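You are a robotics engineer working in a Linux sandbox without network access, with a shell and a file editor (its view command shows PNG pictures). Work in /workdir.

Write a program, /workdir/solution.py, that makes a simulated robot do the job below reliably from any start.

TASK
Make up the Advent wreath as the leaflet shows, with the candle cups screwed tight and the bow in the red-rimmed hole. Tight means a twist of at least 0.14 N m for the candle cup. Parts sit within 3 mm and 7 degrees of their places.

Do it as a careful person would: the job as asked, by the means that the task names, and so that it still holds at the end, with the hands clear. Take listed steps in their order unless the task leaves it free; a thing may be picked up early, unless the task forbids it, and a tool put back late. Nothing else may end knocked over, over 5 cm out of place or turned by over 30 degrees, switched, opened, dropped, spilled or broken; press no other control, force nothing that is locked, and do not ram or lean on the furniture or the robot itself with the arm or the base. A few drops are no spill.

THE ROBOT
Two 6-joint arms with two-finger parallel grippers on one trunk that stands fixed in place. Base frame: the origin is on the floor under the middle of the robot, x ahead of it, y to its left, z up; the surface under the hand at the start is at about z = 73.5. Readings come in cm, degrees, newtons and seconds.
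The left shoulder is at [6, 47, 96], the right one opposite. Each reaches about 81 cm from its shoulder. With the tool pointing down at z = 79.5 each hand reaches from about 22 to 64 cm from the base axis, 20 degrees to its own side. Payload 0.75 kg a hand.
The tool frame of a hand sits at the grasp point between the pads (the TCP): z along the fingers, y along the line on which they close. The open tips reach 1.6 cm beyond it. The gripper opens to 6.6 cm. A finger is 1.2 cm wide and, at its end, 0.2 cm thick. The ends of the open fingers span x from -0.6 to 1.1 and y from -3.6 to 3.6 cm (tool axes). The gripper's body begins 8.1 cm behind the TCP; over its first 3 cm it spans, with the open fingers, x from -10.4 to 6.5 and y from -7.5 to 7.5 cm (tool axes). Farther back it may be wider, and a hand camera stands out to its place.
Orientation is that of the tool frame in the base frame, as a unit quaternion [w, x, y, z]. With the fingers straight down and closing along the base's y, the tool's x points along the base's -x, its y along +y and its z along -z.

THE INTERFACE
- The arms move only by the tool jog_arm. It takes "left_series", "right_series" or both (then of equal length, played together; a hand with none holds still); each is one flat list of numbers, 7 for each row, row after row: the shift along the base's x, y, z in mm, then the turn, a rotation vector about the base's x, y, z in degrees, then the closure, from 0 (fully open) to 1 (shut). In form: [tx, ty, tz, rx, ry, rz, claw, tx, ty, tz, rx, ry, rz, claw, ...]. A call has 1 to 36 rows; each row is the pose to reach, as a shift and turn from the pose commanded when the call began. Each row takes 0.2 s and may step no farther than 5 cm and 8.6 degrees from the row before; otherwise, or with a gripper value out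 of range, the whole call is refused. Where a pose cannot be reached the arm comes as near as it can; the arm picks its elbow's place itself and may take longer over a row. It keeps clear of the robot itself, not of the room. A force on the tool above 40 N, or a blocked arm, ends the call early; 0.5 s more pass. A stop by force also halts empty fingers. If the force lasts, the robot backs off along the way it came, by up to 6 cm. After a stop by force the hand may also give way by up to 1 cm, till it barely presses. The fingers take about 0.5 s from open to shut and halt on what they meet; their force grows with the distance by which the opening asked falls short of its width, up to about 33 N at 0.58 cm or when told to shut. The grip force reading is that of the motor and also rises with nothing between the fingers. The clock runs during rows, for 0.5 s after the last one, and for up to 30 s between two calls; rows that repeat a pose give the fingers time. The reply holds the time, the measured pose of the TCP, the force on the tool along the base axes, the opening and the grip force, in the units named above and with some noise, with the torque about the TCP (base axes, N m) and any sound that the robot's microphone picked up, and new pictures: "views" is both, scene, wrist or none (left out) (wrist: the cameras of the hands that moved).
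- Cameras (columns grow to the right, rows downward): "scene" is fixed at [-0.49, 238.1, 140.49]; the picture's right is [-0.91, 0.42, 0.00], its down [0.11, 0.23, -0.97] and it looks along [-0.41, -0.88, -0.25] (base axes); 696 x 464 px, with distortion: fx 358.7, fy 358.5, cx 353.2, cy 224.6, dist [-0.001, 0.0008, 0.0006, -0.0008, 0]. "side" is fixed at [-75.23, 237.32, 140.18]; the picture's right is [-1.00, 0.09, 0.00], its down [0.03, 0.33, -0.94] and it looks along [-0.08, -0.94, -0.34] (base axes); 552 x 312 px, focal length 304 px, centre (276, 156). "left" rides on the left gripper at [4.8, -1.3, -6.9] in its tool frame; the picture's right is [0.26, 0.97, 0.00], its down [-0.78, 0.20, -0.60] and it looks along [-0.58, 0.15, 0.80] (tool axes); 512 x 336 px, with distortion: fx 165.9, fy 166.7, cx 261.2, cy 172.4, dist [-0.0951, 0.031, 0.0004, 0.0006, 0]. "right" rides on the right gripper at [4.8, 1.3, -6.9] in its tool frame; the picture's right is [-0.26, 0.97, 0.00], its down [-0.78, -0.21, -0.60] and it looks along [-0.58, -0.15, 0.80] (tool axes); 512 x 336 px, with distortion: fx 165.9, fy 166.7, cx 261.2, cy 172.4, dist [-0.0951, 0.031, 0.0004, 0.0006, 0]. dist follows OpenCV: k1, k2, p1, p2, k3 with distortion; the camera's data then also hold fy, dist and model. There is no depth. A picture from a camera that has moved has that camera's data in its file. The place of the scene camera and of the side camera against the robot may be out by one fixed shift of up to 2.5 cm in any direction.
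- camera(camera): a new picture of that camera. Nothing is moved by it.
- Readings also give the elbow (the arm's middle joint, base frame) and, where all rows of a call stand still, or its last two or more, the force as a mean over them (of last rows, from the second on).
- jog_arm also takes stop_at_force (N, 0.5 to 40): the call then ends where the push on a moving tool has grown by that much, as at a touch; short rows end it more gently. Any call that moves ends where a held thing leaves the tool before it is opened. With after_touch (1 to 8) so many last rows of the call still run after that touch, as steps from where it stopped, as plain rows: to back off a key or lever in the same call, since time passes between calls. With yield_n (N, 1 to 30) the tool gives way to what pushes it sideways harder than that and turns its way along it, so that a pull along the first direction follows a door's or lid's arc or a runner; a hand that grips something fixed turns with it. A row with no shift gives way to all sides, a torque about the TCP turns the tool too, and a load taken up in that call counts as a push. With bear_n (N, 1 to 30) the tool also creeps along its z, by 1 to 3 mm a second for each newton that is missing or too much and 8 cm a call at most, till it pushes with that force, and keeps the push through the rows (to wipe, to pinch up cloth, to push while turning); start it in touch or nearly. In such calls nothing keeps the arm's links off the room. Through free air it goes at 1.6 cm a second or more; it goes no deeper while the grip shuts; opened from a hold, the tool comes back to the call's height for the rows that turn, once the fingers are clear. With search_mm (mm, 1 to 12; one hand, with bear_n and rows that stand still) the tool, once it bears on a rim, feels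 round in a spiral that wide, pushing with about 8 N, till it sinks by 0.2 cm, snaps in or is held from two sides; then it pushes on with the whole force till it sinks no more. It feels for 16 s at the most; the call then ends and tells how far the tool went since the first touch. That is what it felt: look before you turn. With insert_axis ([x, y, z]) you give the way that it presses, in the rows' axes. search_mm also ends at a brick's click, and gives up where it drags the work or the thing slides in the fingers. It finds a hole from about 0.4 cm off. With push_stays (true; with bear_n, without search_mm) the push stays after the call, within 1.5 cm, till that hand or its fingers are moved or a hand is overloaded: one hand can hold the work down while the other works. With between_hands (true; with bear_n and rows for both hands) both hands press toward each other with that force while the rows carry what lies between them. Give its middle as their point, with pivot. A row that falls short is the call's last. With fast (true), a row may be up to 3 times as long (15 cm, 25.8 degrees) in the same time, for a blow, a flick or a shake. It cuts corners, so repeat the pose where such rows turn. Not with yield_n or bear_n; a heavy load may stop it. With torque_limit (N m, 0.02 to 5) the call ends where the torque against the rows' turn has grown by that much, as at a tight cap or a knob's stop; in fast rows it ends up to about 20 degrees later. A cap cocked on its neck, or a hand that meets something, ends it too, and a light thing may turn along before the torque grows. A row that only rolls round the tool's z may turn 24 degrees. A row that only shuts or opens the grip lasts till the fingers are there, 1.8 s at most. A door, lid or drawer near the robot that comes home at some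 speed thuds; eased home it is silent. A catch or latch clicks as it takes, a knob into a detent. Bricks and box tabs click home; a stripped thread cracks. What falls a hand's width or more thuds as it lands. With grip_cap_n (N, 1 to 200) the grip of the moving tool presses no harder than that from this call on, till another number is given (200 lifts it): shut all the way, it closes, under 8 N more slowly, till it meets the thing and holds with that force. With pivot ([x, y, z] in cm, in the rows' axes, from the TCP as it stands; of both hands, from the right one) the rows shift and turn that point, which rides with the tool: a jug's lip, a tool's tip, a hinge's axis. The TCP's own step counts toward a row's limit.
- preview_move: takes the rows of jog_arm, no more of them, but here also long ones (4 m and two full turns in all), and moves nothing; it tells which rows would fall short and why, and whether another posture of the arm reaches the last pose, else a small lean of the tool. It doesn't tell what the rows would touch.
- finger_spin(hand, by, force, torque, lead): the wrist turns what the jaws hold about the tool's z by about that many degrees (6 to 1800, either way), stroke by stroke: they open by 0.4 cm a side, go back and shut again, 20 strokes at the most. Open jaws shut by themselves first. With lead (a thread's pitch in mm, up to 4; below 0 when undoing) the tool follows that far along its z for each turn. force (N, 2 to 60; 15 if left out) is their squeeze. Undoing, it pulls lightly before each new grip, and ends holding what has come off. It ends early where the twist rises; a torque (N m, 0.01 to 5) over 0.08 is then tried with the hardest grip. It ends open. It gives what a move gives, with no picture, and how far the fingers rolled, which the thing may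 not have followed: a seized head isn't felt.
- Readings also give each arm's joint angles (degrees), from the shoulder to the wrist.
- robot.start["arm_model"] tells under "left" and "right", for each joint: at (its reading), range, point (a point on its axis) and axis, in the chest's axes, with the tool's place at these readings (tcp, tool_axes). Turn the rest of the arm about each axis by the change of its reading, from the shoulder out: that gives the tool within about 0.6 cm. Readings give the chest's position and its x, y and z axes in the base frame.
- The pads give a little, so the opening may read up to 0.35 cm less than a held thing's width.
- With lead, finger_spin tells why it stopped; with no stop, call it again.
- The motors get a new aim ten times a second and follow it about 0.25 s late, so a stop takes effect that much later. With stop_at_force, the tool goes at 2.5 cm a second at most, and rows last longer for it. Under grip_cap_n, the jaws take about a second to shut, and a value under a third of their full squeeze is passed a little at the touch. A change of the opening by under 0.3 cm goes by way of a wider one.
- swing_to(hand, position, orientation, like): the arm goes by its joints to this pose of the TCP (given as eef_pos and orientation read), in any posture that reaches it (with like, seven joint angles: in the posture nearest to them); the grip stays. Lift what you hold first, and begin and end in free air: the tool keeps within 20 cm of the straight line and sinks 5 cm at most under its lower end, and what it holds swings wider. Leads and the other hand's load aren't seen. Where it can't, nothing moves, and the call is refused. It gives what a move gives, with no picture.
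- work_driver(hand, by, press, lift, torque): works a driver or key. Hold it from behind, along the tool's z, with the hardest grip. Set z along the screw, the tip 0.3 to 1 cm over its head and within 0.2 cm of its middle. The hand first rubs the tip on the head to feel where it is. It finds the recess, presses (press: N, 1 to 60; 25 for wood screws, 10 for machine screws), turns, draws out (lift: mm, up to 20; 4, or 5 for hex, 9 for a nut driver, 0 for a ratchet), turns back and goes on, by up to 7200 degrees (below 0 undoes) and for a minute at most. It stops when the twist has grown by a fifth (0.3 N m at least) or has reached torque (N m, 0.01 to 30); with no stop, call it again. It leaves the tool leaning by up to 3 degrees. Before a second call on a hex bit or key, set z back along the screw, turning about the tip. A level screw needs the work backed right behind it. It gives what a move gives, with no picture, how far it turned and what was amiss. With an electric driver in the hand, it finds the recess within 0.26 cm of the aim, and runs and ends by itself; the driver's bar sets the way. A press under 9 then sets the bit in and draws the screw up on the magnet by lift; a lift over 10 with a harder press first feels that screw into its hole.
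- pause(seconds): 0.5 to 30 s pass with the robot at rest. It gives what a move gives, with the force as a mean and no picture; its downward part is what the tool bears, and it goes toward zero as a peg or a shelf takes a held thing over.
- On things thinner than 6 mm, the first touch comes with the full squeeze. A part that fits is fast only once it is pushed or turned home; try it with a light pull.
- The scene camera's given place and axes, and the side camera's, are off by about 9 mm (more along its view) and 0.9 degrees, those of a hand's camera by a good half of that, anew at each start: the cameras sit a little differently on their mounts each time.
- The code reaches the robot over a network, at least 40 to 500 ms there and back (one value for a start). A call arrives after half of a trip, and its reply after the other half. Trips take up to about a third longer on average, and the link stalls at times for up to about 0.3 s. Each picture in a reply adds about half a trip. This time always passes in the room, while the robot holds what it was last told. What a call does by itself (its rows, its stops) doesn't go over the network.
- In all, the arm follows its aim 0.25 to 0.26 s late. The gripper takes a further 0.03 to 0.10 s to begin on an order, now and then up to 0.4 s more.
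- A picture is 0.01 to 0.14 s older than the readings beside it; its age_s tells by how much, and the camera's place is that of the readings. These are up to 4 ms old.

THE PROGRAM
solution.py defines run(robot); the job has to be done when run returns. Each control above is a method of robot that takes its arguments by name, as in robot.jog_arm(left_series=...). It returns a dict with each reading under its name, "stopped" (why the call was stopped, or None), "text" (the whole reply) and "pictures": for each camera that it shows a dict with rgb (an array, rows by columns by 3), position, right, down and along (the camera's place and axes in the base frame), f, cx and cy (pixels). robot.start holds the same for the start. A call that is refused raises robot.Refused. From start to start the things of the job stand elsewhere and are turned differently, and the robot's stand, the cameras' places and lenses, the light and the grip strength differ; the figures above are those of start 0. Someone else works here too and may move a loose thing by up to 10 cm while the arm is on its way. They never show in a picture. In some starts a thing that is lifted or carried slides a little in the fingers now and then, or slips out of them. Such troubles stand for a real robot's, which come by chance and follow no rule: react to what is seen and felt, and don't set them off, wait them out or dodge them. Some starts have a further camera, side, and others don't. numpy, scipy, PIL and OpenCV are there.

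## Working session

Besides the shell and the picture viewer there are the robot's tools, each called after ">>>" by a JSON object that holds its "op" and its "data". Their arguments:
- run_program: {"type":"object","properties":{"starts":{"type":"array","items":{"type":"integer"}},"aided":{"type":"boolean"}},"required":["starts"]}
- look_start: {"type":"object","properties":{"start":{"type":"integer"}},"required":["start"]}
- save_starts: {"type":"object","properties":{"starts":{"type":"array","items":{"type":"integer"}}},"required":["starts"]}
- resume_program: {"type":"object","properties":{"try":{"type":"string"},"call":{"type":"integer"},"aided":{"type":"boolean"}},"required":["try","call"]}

Start 0 reads:
time: 0.0
left_eef_pos: [34.01, 9.44, 103.51]
left_orientation: [-0.008, 0.002, 1.0, 0.009]
left_wrist_force: [0.1, -0.2, 0.9]
left_wrist_torque: [-0.03, -0.06, -0.03]
left_finger_gap: 6.62
left_grasp_force: 0.0
left_joint angles: [53.2, 23.5, 0.0, 62.0, 0.1, 95.9, 53.0]
left_elbow: [16.33, 33.24, 121.07]
right_eef_pos: [36.11, -21.02, 100.58]
right_orientation: [-0.008, -0.001, 1.0, -0.007]
right_wrist_force: [0.0, -0.4, -0.7]
right_wrist_torque: [-0.01, 0.01, 0.03]
right_finger_gap: 6.63
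right_grasp_force: 0.0
right_joint angles: [40.8, 8.9, 0.0, 89.2, 0.0, 83.2, 40.7]
right_elbow: [13.83, -40.13, 124.54]
chest position: [-0.0, -0.01, 96.01]
chest axes: [[1.0, -0.0002, 0.0], [0.0002, 1.0, 0.0], [0.0, 0.0, 1.0]]
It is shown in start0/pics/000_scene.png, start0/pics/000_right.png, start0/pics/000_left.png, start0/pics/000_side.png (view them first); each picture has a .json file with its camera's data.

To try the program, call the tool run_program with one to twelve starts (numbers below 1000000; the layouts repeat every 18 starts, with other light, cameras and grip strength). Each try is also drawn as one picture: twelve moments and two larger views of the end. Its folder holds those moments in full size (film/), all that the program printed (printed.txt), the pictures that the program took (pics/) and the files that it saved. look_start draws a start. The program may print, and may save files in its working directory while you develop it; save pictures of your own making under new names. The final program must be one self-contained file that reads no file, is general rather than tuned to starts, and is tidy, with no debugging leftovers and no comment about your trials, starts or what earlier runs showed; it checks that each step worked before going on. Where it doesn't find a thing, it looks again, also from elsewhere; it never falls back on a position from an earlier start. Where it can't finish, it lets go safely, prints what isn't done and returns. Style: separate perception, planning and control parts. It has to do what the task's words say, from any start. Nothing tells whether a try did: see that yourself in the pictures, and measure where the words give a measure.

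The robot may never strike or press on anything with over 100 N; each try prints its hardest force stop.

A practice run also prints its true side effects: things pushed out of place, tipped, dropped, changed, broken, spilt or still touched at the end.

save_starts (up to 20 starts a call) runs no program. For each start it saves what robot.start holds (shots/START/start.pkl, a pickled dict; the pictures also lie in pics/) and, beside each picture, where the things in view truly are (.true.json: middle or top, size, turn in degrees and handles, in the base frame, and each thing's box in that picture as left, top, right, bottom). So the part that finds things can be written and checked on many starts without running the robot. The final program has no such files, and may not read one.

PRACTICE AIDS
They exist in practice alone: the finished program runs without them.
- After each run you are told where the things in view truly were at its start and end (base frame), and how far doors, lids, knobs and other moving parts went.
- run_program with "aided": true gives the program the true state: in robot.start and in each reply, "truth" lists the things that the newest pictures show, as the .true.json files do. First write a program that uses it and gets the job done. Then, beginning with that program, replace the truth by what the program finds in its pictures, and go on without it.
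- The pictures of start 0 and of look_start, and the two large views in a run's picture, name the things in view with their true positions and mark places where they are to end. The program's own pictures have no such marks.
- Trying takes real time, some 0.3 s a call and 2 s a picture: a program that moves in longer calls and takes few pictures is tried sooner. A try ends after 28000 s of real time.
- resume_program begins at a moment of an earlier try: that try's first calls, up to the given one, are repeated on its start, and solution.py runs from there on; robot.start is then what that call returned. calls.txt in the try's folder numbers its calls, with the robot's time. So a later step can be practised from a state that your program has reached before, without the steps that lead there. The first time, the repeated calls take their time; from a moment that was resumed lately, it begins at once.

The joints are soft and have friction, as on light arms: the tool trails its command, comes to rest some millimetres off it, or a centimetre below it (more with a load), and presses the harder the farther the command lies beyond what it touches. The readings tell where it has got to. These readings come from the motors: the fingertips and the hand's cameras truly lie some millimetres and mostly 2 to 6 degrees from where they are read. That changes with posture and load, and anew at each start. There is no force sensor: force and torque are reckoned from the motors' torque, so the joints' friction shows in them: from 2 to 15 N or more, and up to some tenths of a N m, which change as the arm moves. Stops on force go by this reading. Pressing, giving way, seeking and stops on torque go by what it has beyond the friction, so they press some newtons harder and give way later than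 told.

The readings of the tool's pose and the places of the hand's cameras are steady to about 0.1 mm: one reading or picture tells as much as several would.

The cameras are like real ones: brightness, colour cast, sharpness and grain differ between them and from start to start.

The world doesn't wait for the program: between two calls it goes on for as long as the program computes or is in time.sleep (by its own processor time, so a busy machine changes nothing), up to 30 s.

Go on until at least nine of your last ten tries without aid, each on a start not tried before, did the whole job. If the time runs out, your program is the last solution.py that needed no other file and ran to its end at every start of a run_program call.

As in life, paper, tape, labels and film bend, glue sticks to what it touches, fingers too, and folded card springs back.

```bash
cd /workdir; ls -laR . | head -50; cat start0/pics/*.json; nproc; free -g; python3 -c "import numpy, scipy, cv2, PIL; print(numpy.__version__, scipy.__version__, cv2.__version__, PIL.__version__)"; python3 --version
```

```text
.:
total 16
drwxr-xr-x  4 agent agent 4096 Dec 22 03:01 .
drwxr-xr-x 22 root  root  4096 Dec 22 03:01 ..
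drwxr-xr-x  2 agent agent 4096 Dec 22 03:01 pics
drwxr-xr-x  3 agent agent 4096 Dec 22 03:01 start0

./pics:
total 8
drwxr-xr-x 2 agent agent 4096 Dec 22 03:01 .
drwxr-xr-x 4 agent agent 4096 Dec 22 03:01 ..

./start0:
total 12
drwxr-xr-x 3 agent agent 4096 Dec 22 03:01 .
drwxr-xr-x 4 agent agent 4096 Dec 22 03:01 ..
drwxr-xr-x 2 agent agent 4096 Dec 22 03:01 pics

./start0/pics:
total 1180
drwxr-xr-x 2 agent agent   4096 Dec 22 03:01 .
drwxr-xr-x 3 agent agent   4096 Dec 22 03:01 ..
-rw-r--r-- 1 agent agent    271 Jan  1  1970 000_left.json
-rw-r--r-- 1 agent agent 242477 Jan  1  1970 000_left.png
-rw-r--r-- 1 agent agent    276 Jan  1  1970 000_right.json
-rw-r--r-- 1 agent agent 251399 Jan  1  1970 000_right.png
-rw-r--r-- 1 agent agent    273 Jan  1  1970 000_scene.json
-rw-r--r-- 1 agent agent 427923 Jan  1  1970 000_scene.png
-rw-r--r-- 1 agent agent    196 Jan  1  1970 000_side.json
-rw-r--r-- 1 agent agent 252253 Jan  1  1970 000_side.png
{"position": [29.31, 8.08, 110.48], "right": [-0.2534, 0.9671, 0.0222], "down": [0.786, 0.1925, 0.5875], "along": [0.5639, 0.1663, -0.8089], "f": 165.9, "cx": 261.2, "cy": 172.4, "fy": 166.7, "dist": [-0.0951, 0.031, 0.0004, 0.0006, 0], "model": "radial", "age_s": 0.047}{"position": [31.47, -19.61, 107.59], "right": [0.2528, 0.9673, -0.0176], "down": [0.7863, -0.1948, 0.5864], "along": [0.5638, -0.1621, -0.8098], "f": 165.9, "cx": 261.2, "cy": 172.4, "fy": 166.7, "dist": [-0.0951, 0.031, 0.0004, 0.0006, 0], "model": "radial", "age_s": 0.045}{"position": [-0.49, 238.1, 140.49], "right": [-0.9054, 0.4247, 0.0], "down": [0.108, 0.2303, -0.9671], "along": [-0.4107, -0.8756, -0.2544], "f": 358.7, "cx": 353.2, "cy": 224.6, "fy": 358.5, "dist": [-0.001, 0.0008, 0.0006, -0.0008, 0], "model": "radial", "age_s": 0.036}{"position": [-75.23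, 237.32, 140.18], "right": [-0.996, 0.0892, 0.0], "down": [0.0299, 0.3338, -0.9422], "along": [-0.084, -0.9384, -0.3351], "f": 304.5, "cx": 276.0, "cy": 156.0, "age_s": 0.039}2
               total        used        free      shared  buff/cache   available
Mem:               3           0           3           0           0           3
Swap:              0           0           0
2.3.5 1.16.1 4.12.0 12.3.0
Python 3.13.15
```

View /workdir/start0/pics/000_scene.png

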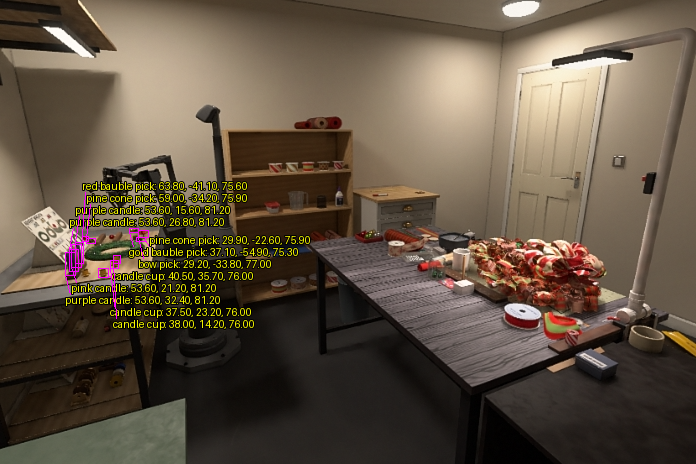

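View /workdir/start0/pics/000_right.png

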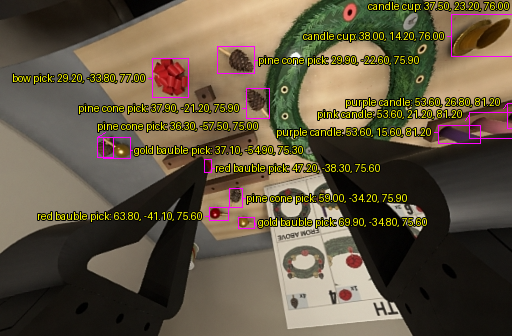

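View /workdir/start0/pics/000_left.png

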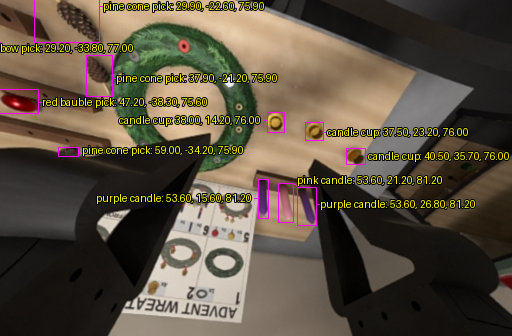

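View /workdir/start0/pics/000_side.png

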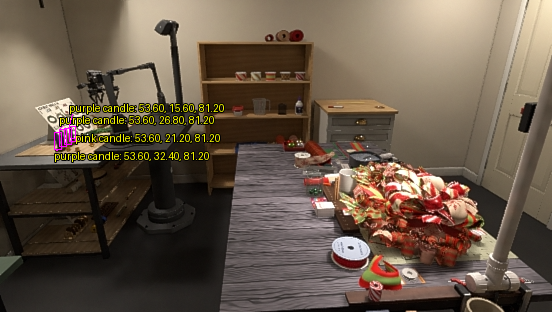

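>>> {"op": "save_starts", "data": {"starts": [0,1,2,3,4,5,6,7,8,9,10,11,12,13,14,15,16,17]}}

```text
shots/0: start.pkl, pics/000_scene.true.json, pics/000_right.true.json, pics/000_left.true.json, pics/000_side.true.json
shots/1: start.pkl, pics/000_scene.true.json, pics/000_right.true.json, pics/000_left.true.json, pics/000_side.true.json
shots/2: start.pkl, pics/000_scene.true.json, pics/000_right.true.json, pics/000_left.true.json, pics/000_side.true.json
shots/3: start.pkl, pics/000_scene.true.json, pics/000_right.true.json, pics/000_left.true.json, pics/000_side.true.json
shots/4: start.pkl, pics/000_scene.true.json, pics/000_right.true.json, pics/000_left.true.json, pics/000_side.true.json
shots/5: start.pkl, pics/000_scene.true.json, pics/000_right.true.json, pics/000_left.true.json, pics/000_side.true.json
shots/6: start.pkl, pics/000_scene.true.json, pics/000_right.true.json, pics/000_left.true.json, pics/000_side.true.json
shots/7: start.pkl, pics/000_scene.true.json, pics/000_right.true.json, pics/000_left.true.json, pics/000_side.true.json
shots/8: start.pkl, pics/000_scene.true.json, pics/000_right.true.json, pics/000_left.true.json, pics/000_side.true.json
shots/9: start.pkl, pics/000_scene.true.json, pics/000_right.true.json, pics/000_left.true.json, pics/000_side.true.json
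shots/10: start.pkl, pics/000_scene.true.json, pics/000_right.true.json, pics/000_left.true.json, pics/000_side.true.json
shots/11: start.pkl, pics/000_scene.true.json, pics/000_right.true.json, pics/000_left.true.json, pics/000_side.true.json
shots/12: start.pkl, pics/000_scene.true.json, pics/000_right.true.json, pics/000_left.true.json, pics/000_side.true.json
shots/13: start.pkl, pics/000_scene.true.json, pics/000_right.true.json, pics/000_left.true.json, pics/000_side.true.json
shots/14: start.pkl, pics/000_scene.true.json, pics/000_right.true.json, pics/000_left.true.json, pics/000_side.true.json
shots/15: start.pkl, pics/000_scene.true.json, pics/000_right.true.json, pics/000_left.true.json, pics/000_side.true.json
shots/16: start.pkl, pics/000_scene.true.json, pics/000_right.true.json, pics/000_left.true.json, pics/000_side.true.json
shots/17: start.pkl, pics/000_scene.true.json, pics/000_right.true.json, pics/000_left.true.json, pics/000_side.true.json
```

>>> {"op": "look_start", "data": {"start": 1}}

```text
time: 0.0
left_eef_pos: [35.01, 22.92, 106.42]
left_orientation: [-0.008, 0.002, 1.0, 0.007]
left_wrist_force: [-0.4, -0.1, -0.3]
left_wrist_torque: [0.0, 0.01, -0.02]
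left_finger_gap: 6.63
left_grasp_force: 0.1
left_joint angles: [39.7, 4.2, 0.0, 84.1, 0.0, 92.9, 39.5]
left_elbow: [12.06, 41.65, 125.46]
right_eef_pos: [34.13, -8.69, 101.72]
right_orientation: [-0.007, -0.004, 1.0, -0.01]
right_wrist_force: [-0.2, 0.0, -0.7]
right_wrist_torque: [0.02, 0.0, -0.02]
right_finger_gap: 6.6
right_grasp_force: 0.0
right_joint angles: [53.7, 24.9, 0.0, 63.2, 0.0, 93.3, 53.3]
right_elbow: [16.86, -32.47, 120.77]
chest position: [-0.01, -0.02, 96.0]
chest axes: [[1.0, -0.0002, 0.0], [0.0002, 1.0, 0.0], [0.0, 0.0, 1.0]]
pictures: runs/002_start1/pics/000_scene.png, runs/002_start1/pics/000_right.png, runs/002_start1/pics/000_left.png, runs/002_start1/pics/000_side.png
```

```bash
cd /workdir; ls -R shots/0 runs; for c in scene left right side; do echo $c; cat shots/0/pics/000_$c.true.json; echo; done; python3 -c "
import pickle
d=pickle.load(open('shots/0/start.pkl','rb'))
for k,v in d.items():
    if k!='pictures': print(k, ':', v)
for k,v in d['pictures'].items(): print(k, {a:(b if a!='rgb' else b.shape) for a,b in v.items()})
"
```

```text
runs:
002_start1

runs/002_start1:
pics

runs/002_start1/pics:
000_left.json
000_left.png
000_right.json
000_right.png
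000_scene.json
000_scene.png
000_side.json
000_side.png

shots/0:
pics
start.pkl

shots/0/pics:
000_left.json
000_left.png
000_left.true.json
000_right.json
000_right.png
000_right.true.json
000_scene.json
000_scene.png
000_scene.true.json
000_side.json
000_side.png
000_side.true.json
scene
{"time_s": 0.0, "things": [{"name": "pink candle", "centre": [53.6, 21.2, 81.2], "size": [2.2, 2.2, 13.0], "yaw": -90.0, "tilt": 0, "foot_top_z": [74.7, 87.7], "box": [71, 244, 81, 267]}, {"name": "purple candle", "centre": [53.6, 32.4, 81.2], "size": [2.2, 2.2, 13.0], "yaw": -90.0, "tilt": 0, "foot_top_z": [74.7, 87.7], "box": [65, 252, 75, 275]}, {"name": "purple candle", "centre": [53.6, 26.8, 81.2], "size": [2.2, 2.2, 13.0], "yaw": -90.0, "tilt": 0, "foot_top_z": [74.7, 87.7], "box": [69, 249, 78, 271]}, {"name": "purple candle", "centre": [53.6, 15.6, 81.2], "size": [2.2, 2.2, 13.0], "yaw": -90.0, "tilt": 0, "foot_top_z": [74.7, 87.7], "box": [75, 242, 83, 263]}, {"name": "pine cone pick", "centre": [29.9, -22.6, 75.9], "size": [3.1, 3.1, 6.4], "yaw": -63.0, "tilt": 94, "foot_top_z": [73.8, 78.0], "box": [136, 237, 145, 241]}, {"name": "pine cone pick", "centre": [59.0, -34.2, 75.9], "size": [3.1, 3.1, 6.4], "yaw": 48.0, "tilt": 94, "foot_top_z": [73.5, 78.4], "box": [86, 238, 95, 243]}, {"name": "pine cone pick", "centre": [36.3, -57.5, 75.0], "size": [3.1, 3.1, 6.4], "yaw": 36.0, "tilt": 94, "foot_top_z": [72.6, 77.4]}, {"name": "pine cone pick", "centre": [37.9, -21.2, 75.9], "size": [3.1, 3.1, 6.4], "yaw": 105.0, "tilt": 94, "foot_top_z": [73.6, 78.3]}, {"name": "red bauble pick", "centre": [63.8, -41.1, 75.6], "size": [3.2, 3.2, 5.8], "yaw": 0.0, "tilt": 70, "foot_top_z": [72.7, 78.4], "box": [82, 236, 88, 241]}, {"name": "red bauble pick", "centre": [47.2, -38.3, 75.6], "size":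 [3.2, 3.2, 5.8], "yaw": -129.0, "tilt": 70, "foot_top_z": [72.9, 78.2]}, {"name": "gold bauble pick", "centre": [69.9, -34.8, 75.6], "size": [3.2, 3.2, 5.8], "yaw": 13.0, "tilt": 70, "foot_top_z": [72.9, 78.2]}, {"name": "gold bauble pick", "centre": [37.1, -54.9, 75.3], "size": [3.2, 3.2, 5.8], "yaw": 67.0, "tilt": 101, "foot_top_z": [72.9, 77.8], "box": [129, 228, 138, 232]}, {"name": "bow pick", "centre": [29.2, -33.8, 77.0], "size": [5.5, 5.4, 5.2], "yaw": 162.0, "tilt": 0, "foot_top_z": [74.4, 79.6], "box": [138, 230, 148, 237]}, {"name": "candle cup", "centre": [40.5, 35.7, 76.0], "size": [3.8, 3.8, 3.3], "yaw": -146.0, "tilt": 0, "foot_top_z": [74.4, 77.7], "box": [98, 268, 108, 277]}, {"name": "candle cup", "centre": [37.5, 23.2, 76.0], "size": [3.8, 3.8, 3.3], "yaw": -84.0, "tilt": 0, "foot_top_z": [74.4, 77.7], "box": [110, 260, 118, 268]}, {"name": "candle cup", "centre": [38.0, 14.2, 76.0], "size": [3.8, 3.8, 3.3], "yaw": 171.0, "tilt": 0, "foot_top_z": [74.4, 77.7], "box": [113, 255, 120, 263]}]}
left
{"time_s": 0.0, "things": [{"name": "pink candle", "centre": [53.6, 21.2, 81.2], "size": [2.2, 2.2, 13.0], "yaw": -90.0, "tilt": 0, "foot_top_z": [74.7, 87.7], "box": [278, 183, 293, 222]}, {"name": "purple candle", "centre": [53.6, 32.4, 81.2], "size": [2.2, 2.2, 13.0], "yaw": -90.0, "tilt": 0, "foot_top_z": [74.7, 87.7]}, {"name": "purple candle", "centre": [53.6, 26.8, 81.2], "size": [2.2, 2.2, 13.0], "yaw": -90.0, "tilt": 0, "foot_top_z": [74.7, 87.7], "box": [297, 187, 316, 225]}, {"name": "purple candle", "centre": [53.6, 15.6, 81.2], "size": [2.2, 2.2, 13.0], "yaw": -90.0, "tilt": 0, "foot_top_z": [74.7, 87.7], "box": [258, 179, 268, 218]}, {"name": "pine cone pick", "centre": [29.9, -22.6, 75.9], "size": [3.1, 3.1, 6.4], "yaw": -63.0, "tilt": 94, "foot_top_z":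 [73.8, 78.0], "box": [34, -24, 99, 42]}, {"name": "pine cone pick", "centre": [59.0, -34.2, 75.9], "size": [3.1, 3.1, 6.4], "yaw": 48.0, "tilt": 94, "foot_top_z": [73.5, 78.4], "box": [58, 147, 78, 156]}, {"name": "pine cone pick", "centre": [36.3, -57.5, 75.0], "size": [3.1, 3.1, 6.4], "yaw": 36.0, "tilt": 94, "foot_top_z": [72.6, 77.4]}, {"name": "pine cone pick", "centre": [37.9, -21.2, 75.9], "size": [3.1, 3.1, 6.4], "yaw": 105.0, "tilt": 94, "foot_top_z": [73.6, 78.3], "box": [86, 55, 112, 96]}, {"name": "red bauble pick", "centre": [63.8, -41.1, 75.6], "size": [3.2, 3.2, 5.8], "yaw": 0.0, "tilt": 70, "foot_top_z": [72.7, 78.4]}, {"name": "red bauble pick", "centre": [47.2, -38.3, 75.6], "size": [3.2, 3.2, 5.8], "yaw": -129.0, "tilt": 70, "foot_top_z": [72.9, 78.2], "box": [-5, 89, 38, 113]}, {"name": "gold bauble pick", "centre": [69.9, -34.8, 75.6], "size": [3.2, 3.2, 5.8], "yaw": 13.0, "tilt": 70, "foot_top_z": [72.9, 78.2]}, {"name": "gold bauble pick", "centre": [37.1, -54.9, 75.3], "size": [3.2, 3.2, 5.8], "yaw": 67.0, "tilt": 101, "foot_top_z": [72.9, 77.8]}, {"name": "bow pick", "centre": [29.2, -33.8, 77.0], "size": [5.5, 5.4, 5.2], "yaw": 162.0, "tilt": 0, "foot_top_z": [74.4, 79.6], "box": [-99, -63, -48, -24]}, {"name": "candle cup", "centre": [40.5, 35.7, 76.0], "size": [3.8, 3.8, 3.3], "yaw": -146.0, "tilt": 0, "foot_top_z": [74.4, 77.7], "box": [346, 148, 365, 164]}, {"name": "candle cup", "centre": [37.5, 23.2, 76.0], "size": [3.8, 3.8, 3.3], "yaw": -84.0, "tilt": 0, "foot_top_z": [74.4, 77.7], "box": [305, 122, 323, 140]}, {"name": "candle cup", "centre": [38.0, 14.2, 76.0], "size": [3.8, 3.8, 3.3], "yaw": 171.0, "tilt": 0, "foot_top_z": [74.4, 77.7], "box": [267, 112, 284, 132]}]}
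right
{"time_s": 0.0, "things": [{"name": "pink candle", "centre": [53.6, 21.2, 81.2], "size": [2.2, 2.2, 13.0], "yaw": -90.0, "tilt": 0, "foot_top_z": [74.7, 87.7], "box": [469, 112, 568, 138]}, {"name": "purple candle", "centre": [53.6, 32.4, 81.2], "size": [2.2, 2.2, 13.0], "yaw": -90.0, "tilt": 0, "foot_top_z": [74.7, 87.7]}, {"name": "purple candle", "centre": [53.6, 26.8, 81.2], "size": [2.2, 2.2, 13.0], "yaw": -90.0, "tilt": 0, "foot_top_z": [74.7, 87.7], "box": [507, 103, 570, 128]}, {"name": "purple candle", "centre": [53.6, 15.6, 81.2], "size": [2.2, 2.2, 13.0], "yaw": -90.0, "tilt": 0, "foot_top_z": [74.7, 87.7], "box": [438, 125, 480, 143]}, {"name": "pine cone pick", "centre": [29.9, -22.6, 75.9], "size": [3.1, 3.1, 6.4], "yaw": -63.0, "tilt": 94, "foot_top_z": [73.8, 78.0], "box": [217, 46, 254, 73]}, {"name": "pine cone pick", "centre": [59.0, -34.2, 75.9], "size": [3.1, 3.1, 6.4], "yaw": 48.0, "tilt": 94, "foot_top_z": [73.5, 78.4], "box": [229, 188, 242, 207]}, {"name": "pine cone pick", "centre": [36.3, -57.5, 75.0], "size": [3.1, 3.1, 6.4], "yaw": 36.0, "tilt": 94, "foot_top_z": [72.6, 77.4], "box": [97, 137, 113, 157]}, {"name": "pine cone pick", "centre": [37.9, -21.2, 75.9], "size": [3.1, 3.1, 6.4], "yaw": 105.0, "tilt": 94, "foot_top_z": [73.6, 78.3], "box": [246, 88, 269, 118]}, {"name": "red bauble pick", "centre": [63.8, -41.1, 75.6], "size": [3.2, 3.2, 5.8], "yaw": 0.0, "tilt": 70, "foot_top_z": [72.7, 78.4], "box": [209, 207, 228, 220]}, {"name": "red bauble pick", "centre": [47.2, -38.3, 75.6], "size": [3.2, 3.2, 5.8], "yaw": -129.0, "tilt": 70, "foot_top_z": [72.9, 78.2], "box": [204, 159, 211, 172]}, {"name": "gold bauble pick", "centre": [69.9, -34.8, 75.6], "size": [3.2, 3.2, 5.8], "yaw": 13.0, "tilt": 70, "foot_top_z": [72.9, 78.2], "box":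 [238, 217, 254, 228]}, {"name": "gold bauble pick", "centre": [37.1, -54.9, 75.3], "size": [3.2, 3.2, 5.8], "yaw": 67.0, "tilt": 101, "foot_top_z": [72.9, 77.8], "box": [103, 137, 130, 158]}, {"name": "bow pick", "centre": [29.2, -33.8, 77.0], "size": [5.5, 5.4, 5.2], "yaw": 162.0, "tilt": 0, "foot_top_z": [74.4, 79.6], "box": [152, 58, 188, 97]}, {"name": "candle cup", "centre": [40.5, 35.7, 76.0], "size": [3.8, 3.8, 3.3], "yaw": -146.0, "tilt": 0, "foot_top_z": [74.4, 77.7]}, {"name": "candle cup", "centre": [37.5, 23.2, 76.0], "size": [3.8, 3.8, 3.3], "yaw": -84.0, "tilt": 0, "foot_top_z": [74.4, 77.7], "box": [547, -45, 615, 16]}, {"name": "candle cup", "centre": [38.0, 14.2, 76.0], "size": [3.8, 3.8, 3.3], "yaw": 171.0, "tilt": 0, "foot_top_z": [74.4, 77.7], "box": [451, 14, 512, 56]}]}
side
{"time_s": 0.0, "things": [{"name": "pink candle", "centre": [53.6, 21.2, 81.2], "size": [2.2, 2.2, 13.0], "yaw": -90.0, "tilt": 0, "foot_top_z": [74.7, 87.7], "box": [64, 128, 71, 144]}, {"name": "purple candle", "centre": [53.6, 32.4, 81.2], "size": [2.2, 2.2, 13.0], "yaw": -90.0, "tilt": 0, "foot_top_z": [74.7, 87.7], "box": [54, 132, 61, 149]}, {"name": "purple candle", "centre": [53.6, 26.8, 81.2], "size": [2.2, 2.2, 13.0], "yaw": -90.0, "tilt": 0, "foot_top_z": [74.7, 87.7], "box": [59, 129, 66, 146]}, {"name": "purple candle", "centre": [53.6, 15.6, 81.2], "size": [2.2, 2.2, 13.0], "yaw": -90.0, "tilt": 0, "foot_top_z": [74.7, 87.7], "box": [69, 126, 75, 141]}, {"name": "pine cone pick", "centre": [29.9, -22.6, 75.9], "size": [3.1, 3.1, 6.4], "yaw": -63.0, "tilt": 94, "foot_top_z": [73.8, 78.0]}, {"name": "pine cone pick", "centre": [59.0, -34.2, 75.9], "size": [3.1, 3.1, 6.4], "yaw": 48.0, "tilt": 94, "foot_top_z": [73.5, 78.4]}, {"name": "pine cone pick", "centre": [36.3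, -57.5, 75.0], "size": [3.1, 3.1, 6.4], "yaw": 36.0, "tilt": 94, "foot_top_z": [72.6, 77.4]}, {"name": "pine cone pick", "centre": [37.9, -21.2, 75.9], "size": [3.1, 3.1, 6.4], "yaw": 105.0, "tilt": 94, "foot_top_z": [73.6, 78.3]}, {"name": "red bauble pick", "centre": [63.8, -41.1, 75.6], "size": [3.2, 3.2, 5.8], "yaw": 0.0, "tilt": 70, "foot_top_z": [72.7, 78.4]}, {"name": "red bauble pick", "centre": [47.2, -38.3, 75.6], "size": [3.2, 3.2, 5.8], "yaw": -129.0, "tilt": 70, "foot_top_z": [72.9, 78.2]}, {"name": "gold bauble pick", "centre": [69.9, -34.8, 75.6], "size": [3.2, 3.2, 5.8], "yaw": 13.0, "tilt": 70, "foot_top_z": [72.9, 78.2]}, {"name": "gold bauble pick", "centre": [37.1, -54.9, 75.3], "size": [3.2, 3.2, 5.8], "yaw": 67.0, "tilt": 101, "foot_top_z": [72.9, 77.8]}, {"name": "bow pick", "centre": [29.2, -33.8, 77.0], "size": [5.5, 5.4, 5.2], "yaw": 162.0, "tilt": 0, "foot_top_z": [74.4, 79.6]}, {"name": "candle cup", "centre": [40.5, 35.7, 76.0], "size": [3.8, 3.8, 3.3], "yaw": -146.0, "tilt": 0, "foot_top_z": [74.4, 77.7]}, {"name": "candle cup", "centre": [37.5, 23.2, 76.0], "size": [3.8, 3.8, 3.3], "yaw": -84.0, "tilt": 0, "foot_top_z": [74.4, 77.7]}, {"name": "candle cup", "centre": [38.0, 14.2, 76.0], "size": [3.8, 3.8, 3.3], "yaw": 171.0, "tilt": 0, "foot_top_z": [74.4, 77.7]}]}
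stopped : None
text : time: 0.0
left_eef_pos: [34.01, 9.44, 103.51]
left_orientation: [-0.008, 0.002, 1.0, 0.009]
left_wrist_force: [0.1, -0.2, 0.9]
left_wrist_torque: [-0.03, -0.06, -0.03]
left_finger_gap: 6.62
left_grasp_force: 0.0
left_joint angles: [53.2, 23.5, 0.0, 62.0, 0.1, 95.9, 53.0]
left_elbow: [16.33, 33.24, 121.07]
right_eef_pos: [36.11, -21.02, 100.58]
right_orientation: [-0.008, -0.001, 1.0, -0.007]
right_wrist_force: [0.0, -0.4, -0.7]
right_wrist_torque: [-0.01, 0.01, 0.03]
right_finger_gap: 6.63
right_grasp_force: 0.0
right_joint angles: [40.8, 8.9, 0.0, 89.2, 0.0, 83.2, 40.7]
right_elbow: [13.83, -40.13, 124.54]
chest position: [-0.0, -0.01, 96.01]
chest axes: [[1.0, -0.0002, 0.0], [0.0002, 1.0, 0.0], [0.0, 0.0, 1.0]]
time : 0.0
left_eef_pos : [34.01, 9.44, 103.51]
left_orientation : [-0.008, 0.002, 1.0, 0.009]
left_wrist_force : [0.1, -0.2, 0.9]
left_wrist_torque : [-0.03, -0.06, -0.03]
left_finger_gap : 6.62
left_grasp_force : 0.0
left_joint angles : [53.2, 23.5, 0.0, 62.0, 0.1, 95.9, 53.0]
left_elbow : [16.33, 33.24, 121.07]
right_eef_pos : [36.11, -21.02, 100.58]
right_orientation : [-0.008, -0.001, 1.0, -0.007]
right_wrist_force : [0.0, -0.4, -0.7]
right_wrist_torque : [-0.01, 0.01, 0.03]
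right_finger_gap : 6.63
right_grasp_force : 0.0
right_joint angles : [40.8, 8.9, 0.0, 89.2, 0.0, 83.2, 40.7]
right_elbow : [13.83, -40.13, 124.54]
chest position : [-0.0, -0.01, 96.01]
chest axes : [[1.0, -0.0002, 0.0], [0.0002, 1.0, 0.0], [0.0, 0.0, 1.0]]
arm_model : {'left': {'at': [53.23, 23.5, 0.0, 62.01, 0.13, 95.88, 52.96], 'range': [[-175.0, 175.0], [-104.0, 70.0], [0.0, 0.0], [2.0, 178.0], [-175.0, 175.0], [-105.0, 126.0], [-175.0, 175.0]], 'point': [[6.0, 47.0, -4.81], [6.0, 47.0, 0.0], [6.0, 47.0, 0.0], [16.43, 33.04, 25.14], [28.37, 17.07, 26.7], [34.33, 9.08, 27.48], [34.16, 9.27, 17.01]], 'axis': [[0.0, 0.0, -1.0], [0.8011, 0.5986, 0.0], [0.0, 0.0, 0.0], [0.8011, 0.5986, 0.0], [-0.5968, 0.7986, -0.0782], [0.8012, 0.5985, -0.0022], [0.0164, -0.0182, 0.9997]], 'slides': [False, False, False, False, False, False, False], 'tcp': [34.01, 9.45, 7.51], 'tool_axes': [[-0.9999, 0.004, 0.0157], [0.0043, 0.9998, 0.0181], [-0.0156, 0.0182, -0.9997]]}, 'right': {'at': [40.81, 8.86, 0.0, 89.16, 0.02, 83.23, 40.66], 'range': [[-175.0, 175.0], [-104.0, 70.0], [0.0, 0.0], [2.0, 178.0], [-175.0, 175.0], [-105.0, 126.0], [-175.0, 175.0]], 'point': [[6.0, -47.0, -4.8], [6.0, -47.0, 0.0], [6.0, -47.0, 0.0], [13.95, -40.13, 28.73], [28.94, -27.19, 25.93], [36.43, -20.72, 24.54], [36.26, -20.87, 14.07]], 'axis': [[0.0, 0.0, 1.0], [-0.6536, 0.7569, 0.0], [0.0, 0.0, 0.0], [-0.6536, 0.7569, 0.0], [0.7495, 0.6472, -0.1395], [-0.6535, 0.7569, 0.0003], [-0.0167, -0.014, -0.9998]], 'slides': [False, False, False, False, False, False, False], 'tcp': [36.11, -21.0, 4.57], 'tool_axes': [[-0.9999, -0.0016, 0.0159], [-0.0018, 0.9999, -0.014], [-0.0159, -0.014, -0.9998]]}}
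scene {'position': array([ -0.49, 238.1 , 140.49]), 'right': array([-0.9054,  0.4247,  0.    ]), 'down': array([ 0.108 ,  0.2303, -0.9671]), 'along': array([-0.4107, -0.8756, -0.2544]), 'f': 358.7, 'cx': 353.2, 'cy': 224.6, 'fy': 358.5, 'dist': array([-0.001 ,  0.0008,  0.0006, -0.0008,  0.    ]), 'model': 'radial', 'age_s': 0.036, 'rgb': (464, 696, 3)}
right {'position': array([ 31.47, -19.61, 107.59]), 'right': array([ 0.2528,  0.9673, -0.0176]), 'down': array([ 0.7863, -0.1948,  0.5864]), 'along': array([ 0.5638, -0.1621, -0.8098]), 'f': 165.9, 'cx': 261.2, 'cy': 172.4, 'fy': 166.7, 'dist': array([-0.0951,  0.031 ,  0.0004,  0.0006,  0.    ]), 'model': 'radial', 'age_s': 0.045, 'rgb': (336, 512, 3)}
left {'position': array([ 29.31,   8.08, 110.48]), 'right': array([-0.2534,  0.9671,  0.0222]), 'down': array([0.786 , 0.1925, 0.5875]), 'along': array([ 0.5639,  0.1663, -0.8089]), 'f': 165.9, 'cx': 261.2, 'cy': 172.4, 'fy': 166.7, 'dist': array([-0.0951,  0.031 ,  0.0004,  0.0006,  0.    ]), 'model': 'radial', 'age_s': 0.047, 'rgb': (336, 512, 3)}
side {'position': array([-75.23, 237.32, 140.18]), 'right': array([-0.996 ,  0.0892,  0.    ]), 'down': array([ 0.0299,  0.3338, -0.9422]), 'along': array([-0.084 , -0.9384, -0.3351]), 'f': 304.5, 'cx': 276.0, 'cy': 156.0, 'age_s': 0.039, 'rgb': (312, 552, 3)}
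```

```bash
cd /workdir; mkdir -p dev view; cat > dev/mont.py <<'E'
import sys, pickle, numpy as np, cv2
def load(s): return pickle.load(open(f'/workdir/shots/{s}/start.pkl','rb'))
if __name__=='__main__':
    for g in range(3):
        rows=[]
        for s in range(g*6,g*6+6,2):
            r=[]
            for t in (s,s+1):
                d=load(t)
                for c in ('left','right'):
                    im=cv2.rotate(d['pictures'][c]['rgb'],cv2.ROTATE_180).copy()
                    cv2.putText(im,f'{t} {c}',(5,20),0,0.6,(255,255,0),2)
                    r.append(im)
            rows.append(np.hstack(r))
        cv2.imwrite(f'/workdir/view/m{g}.png',np.vstack(rows)[:,:,::-1])
E
python3 dev/mont.py
```

```text
(no output)
```

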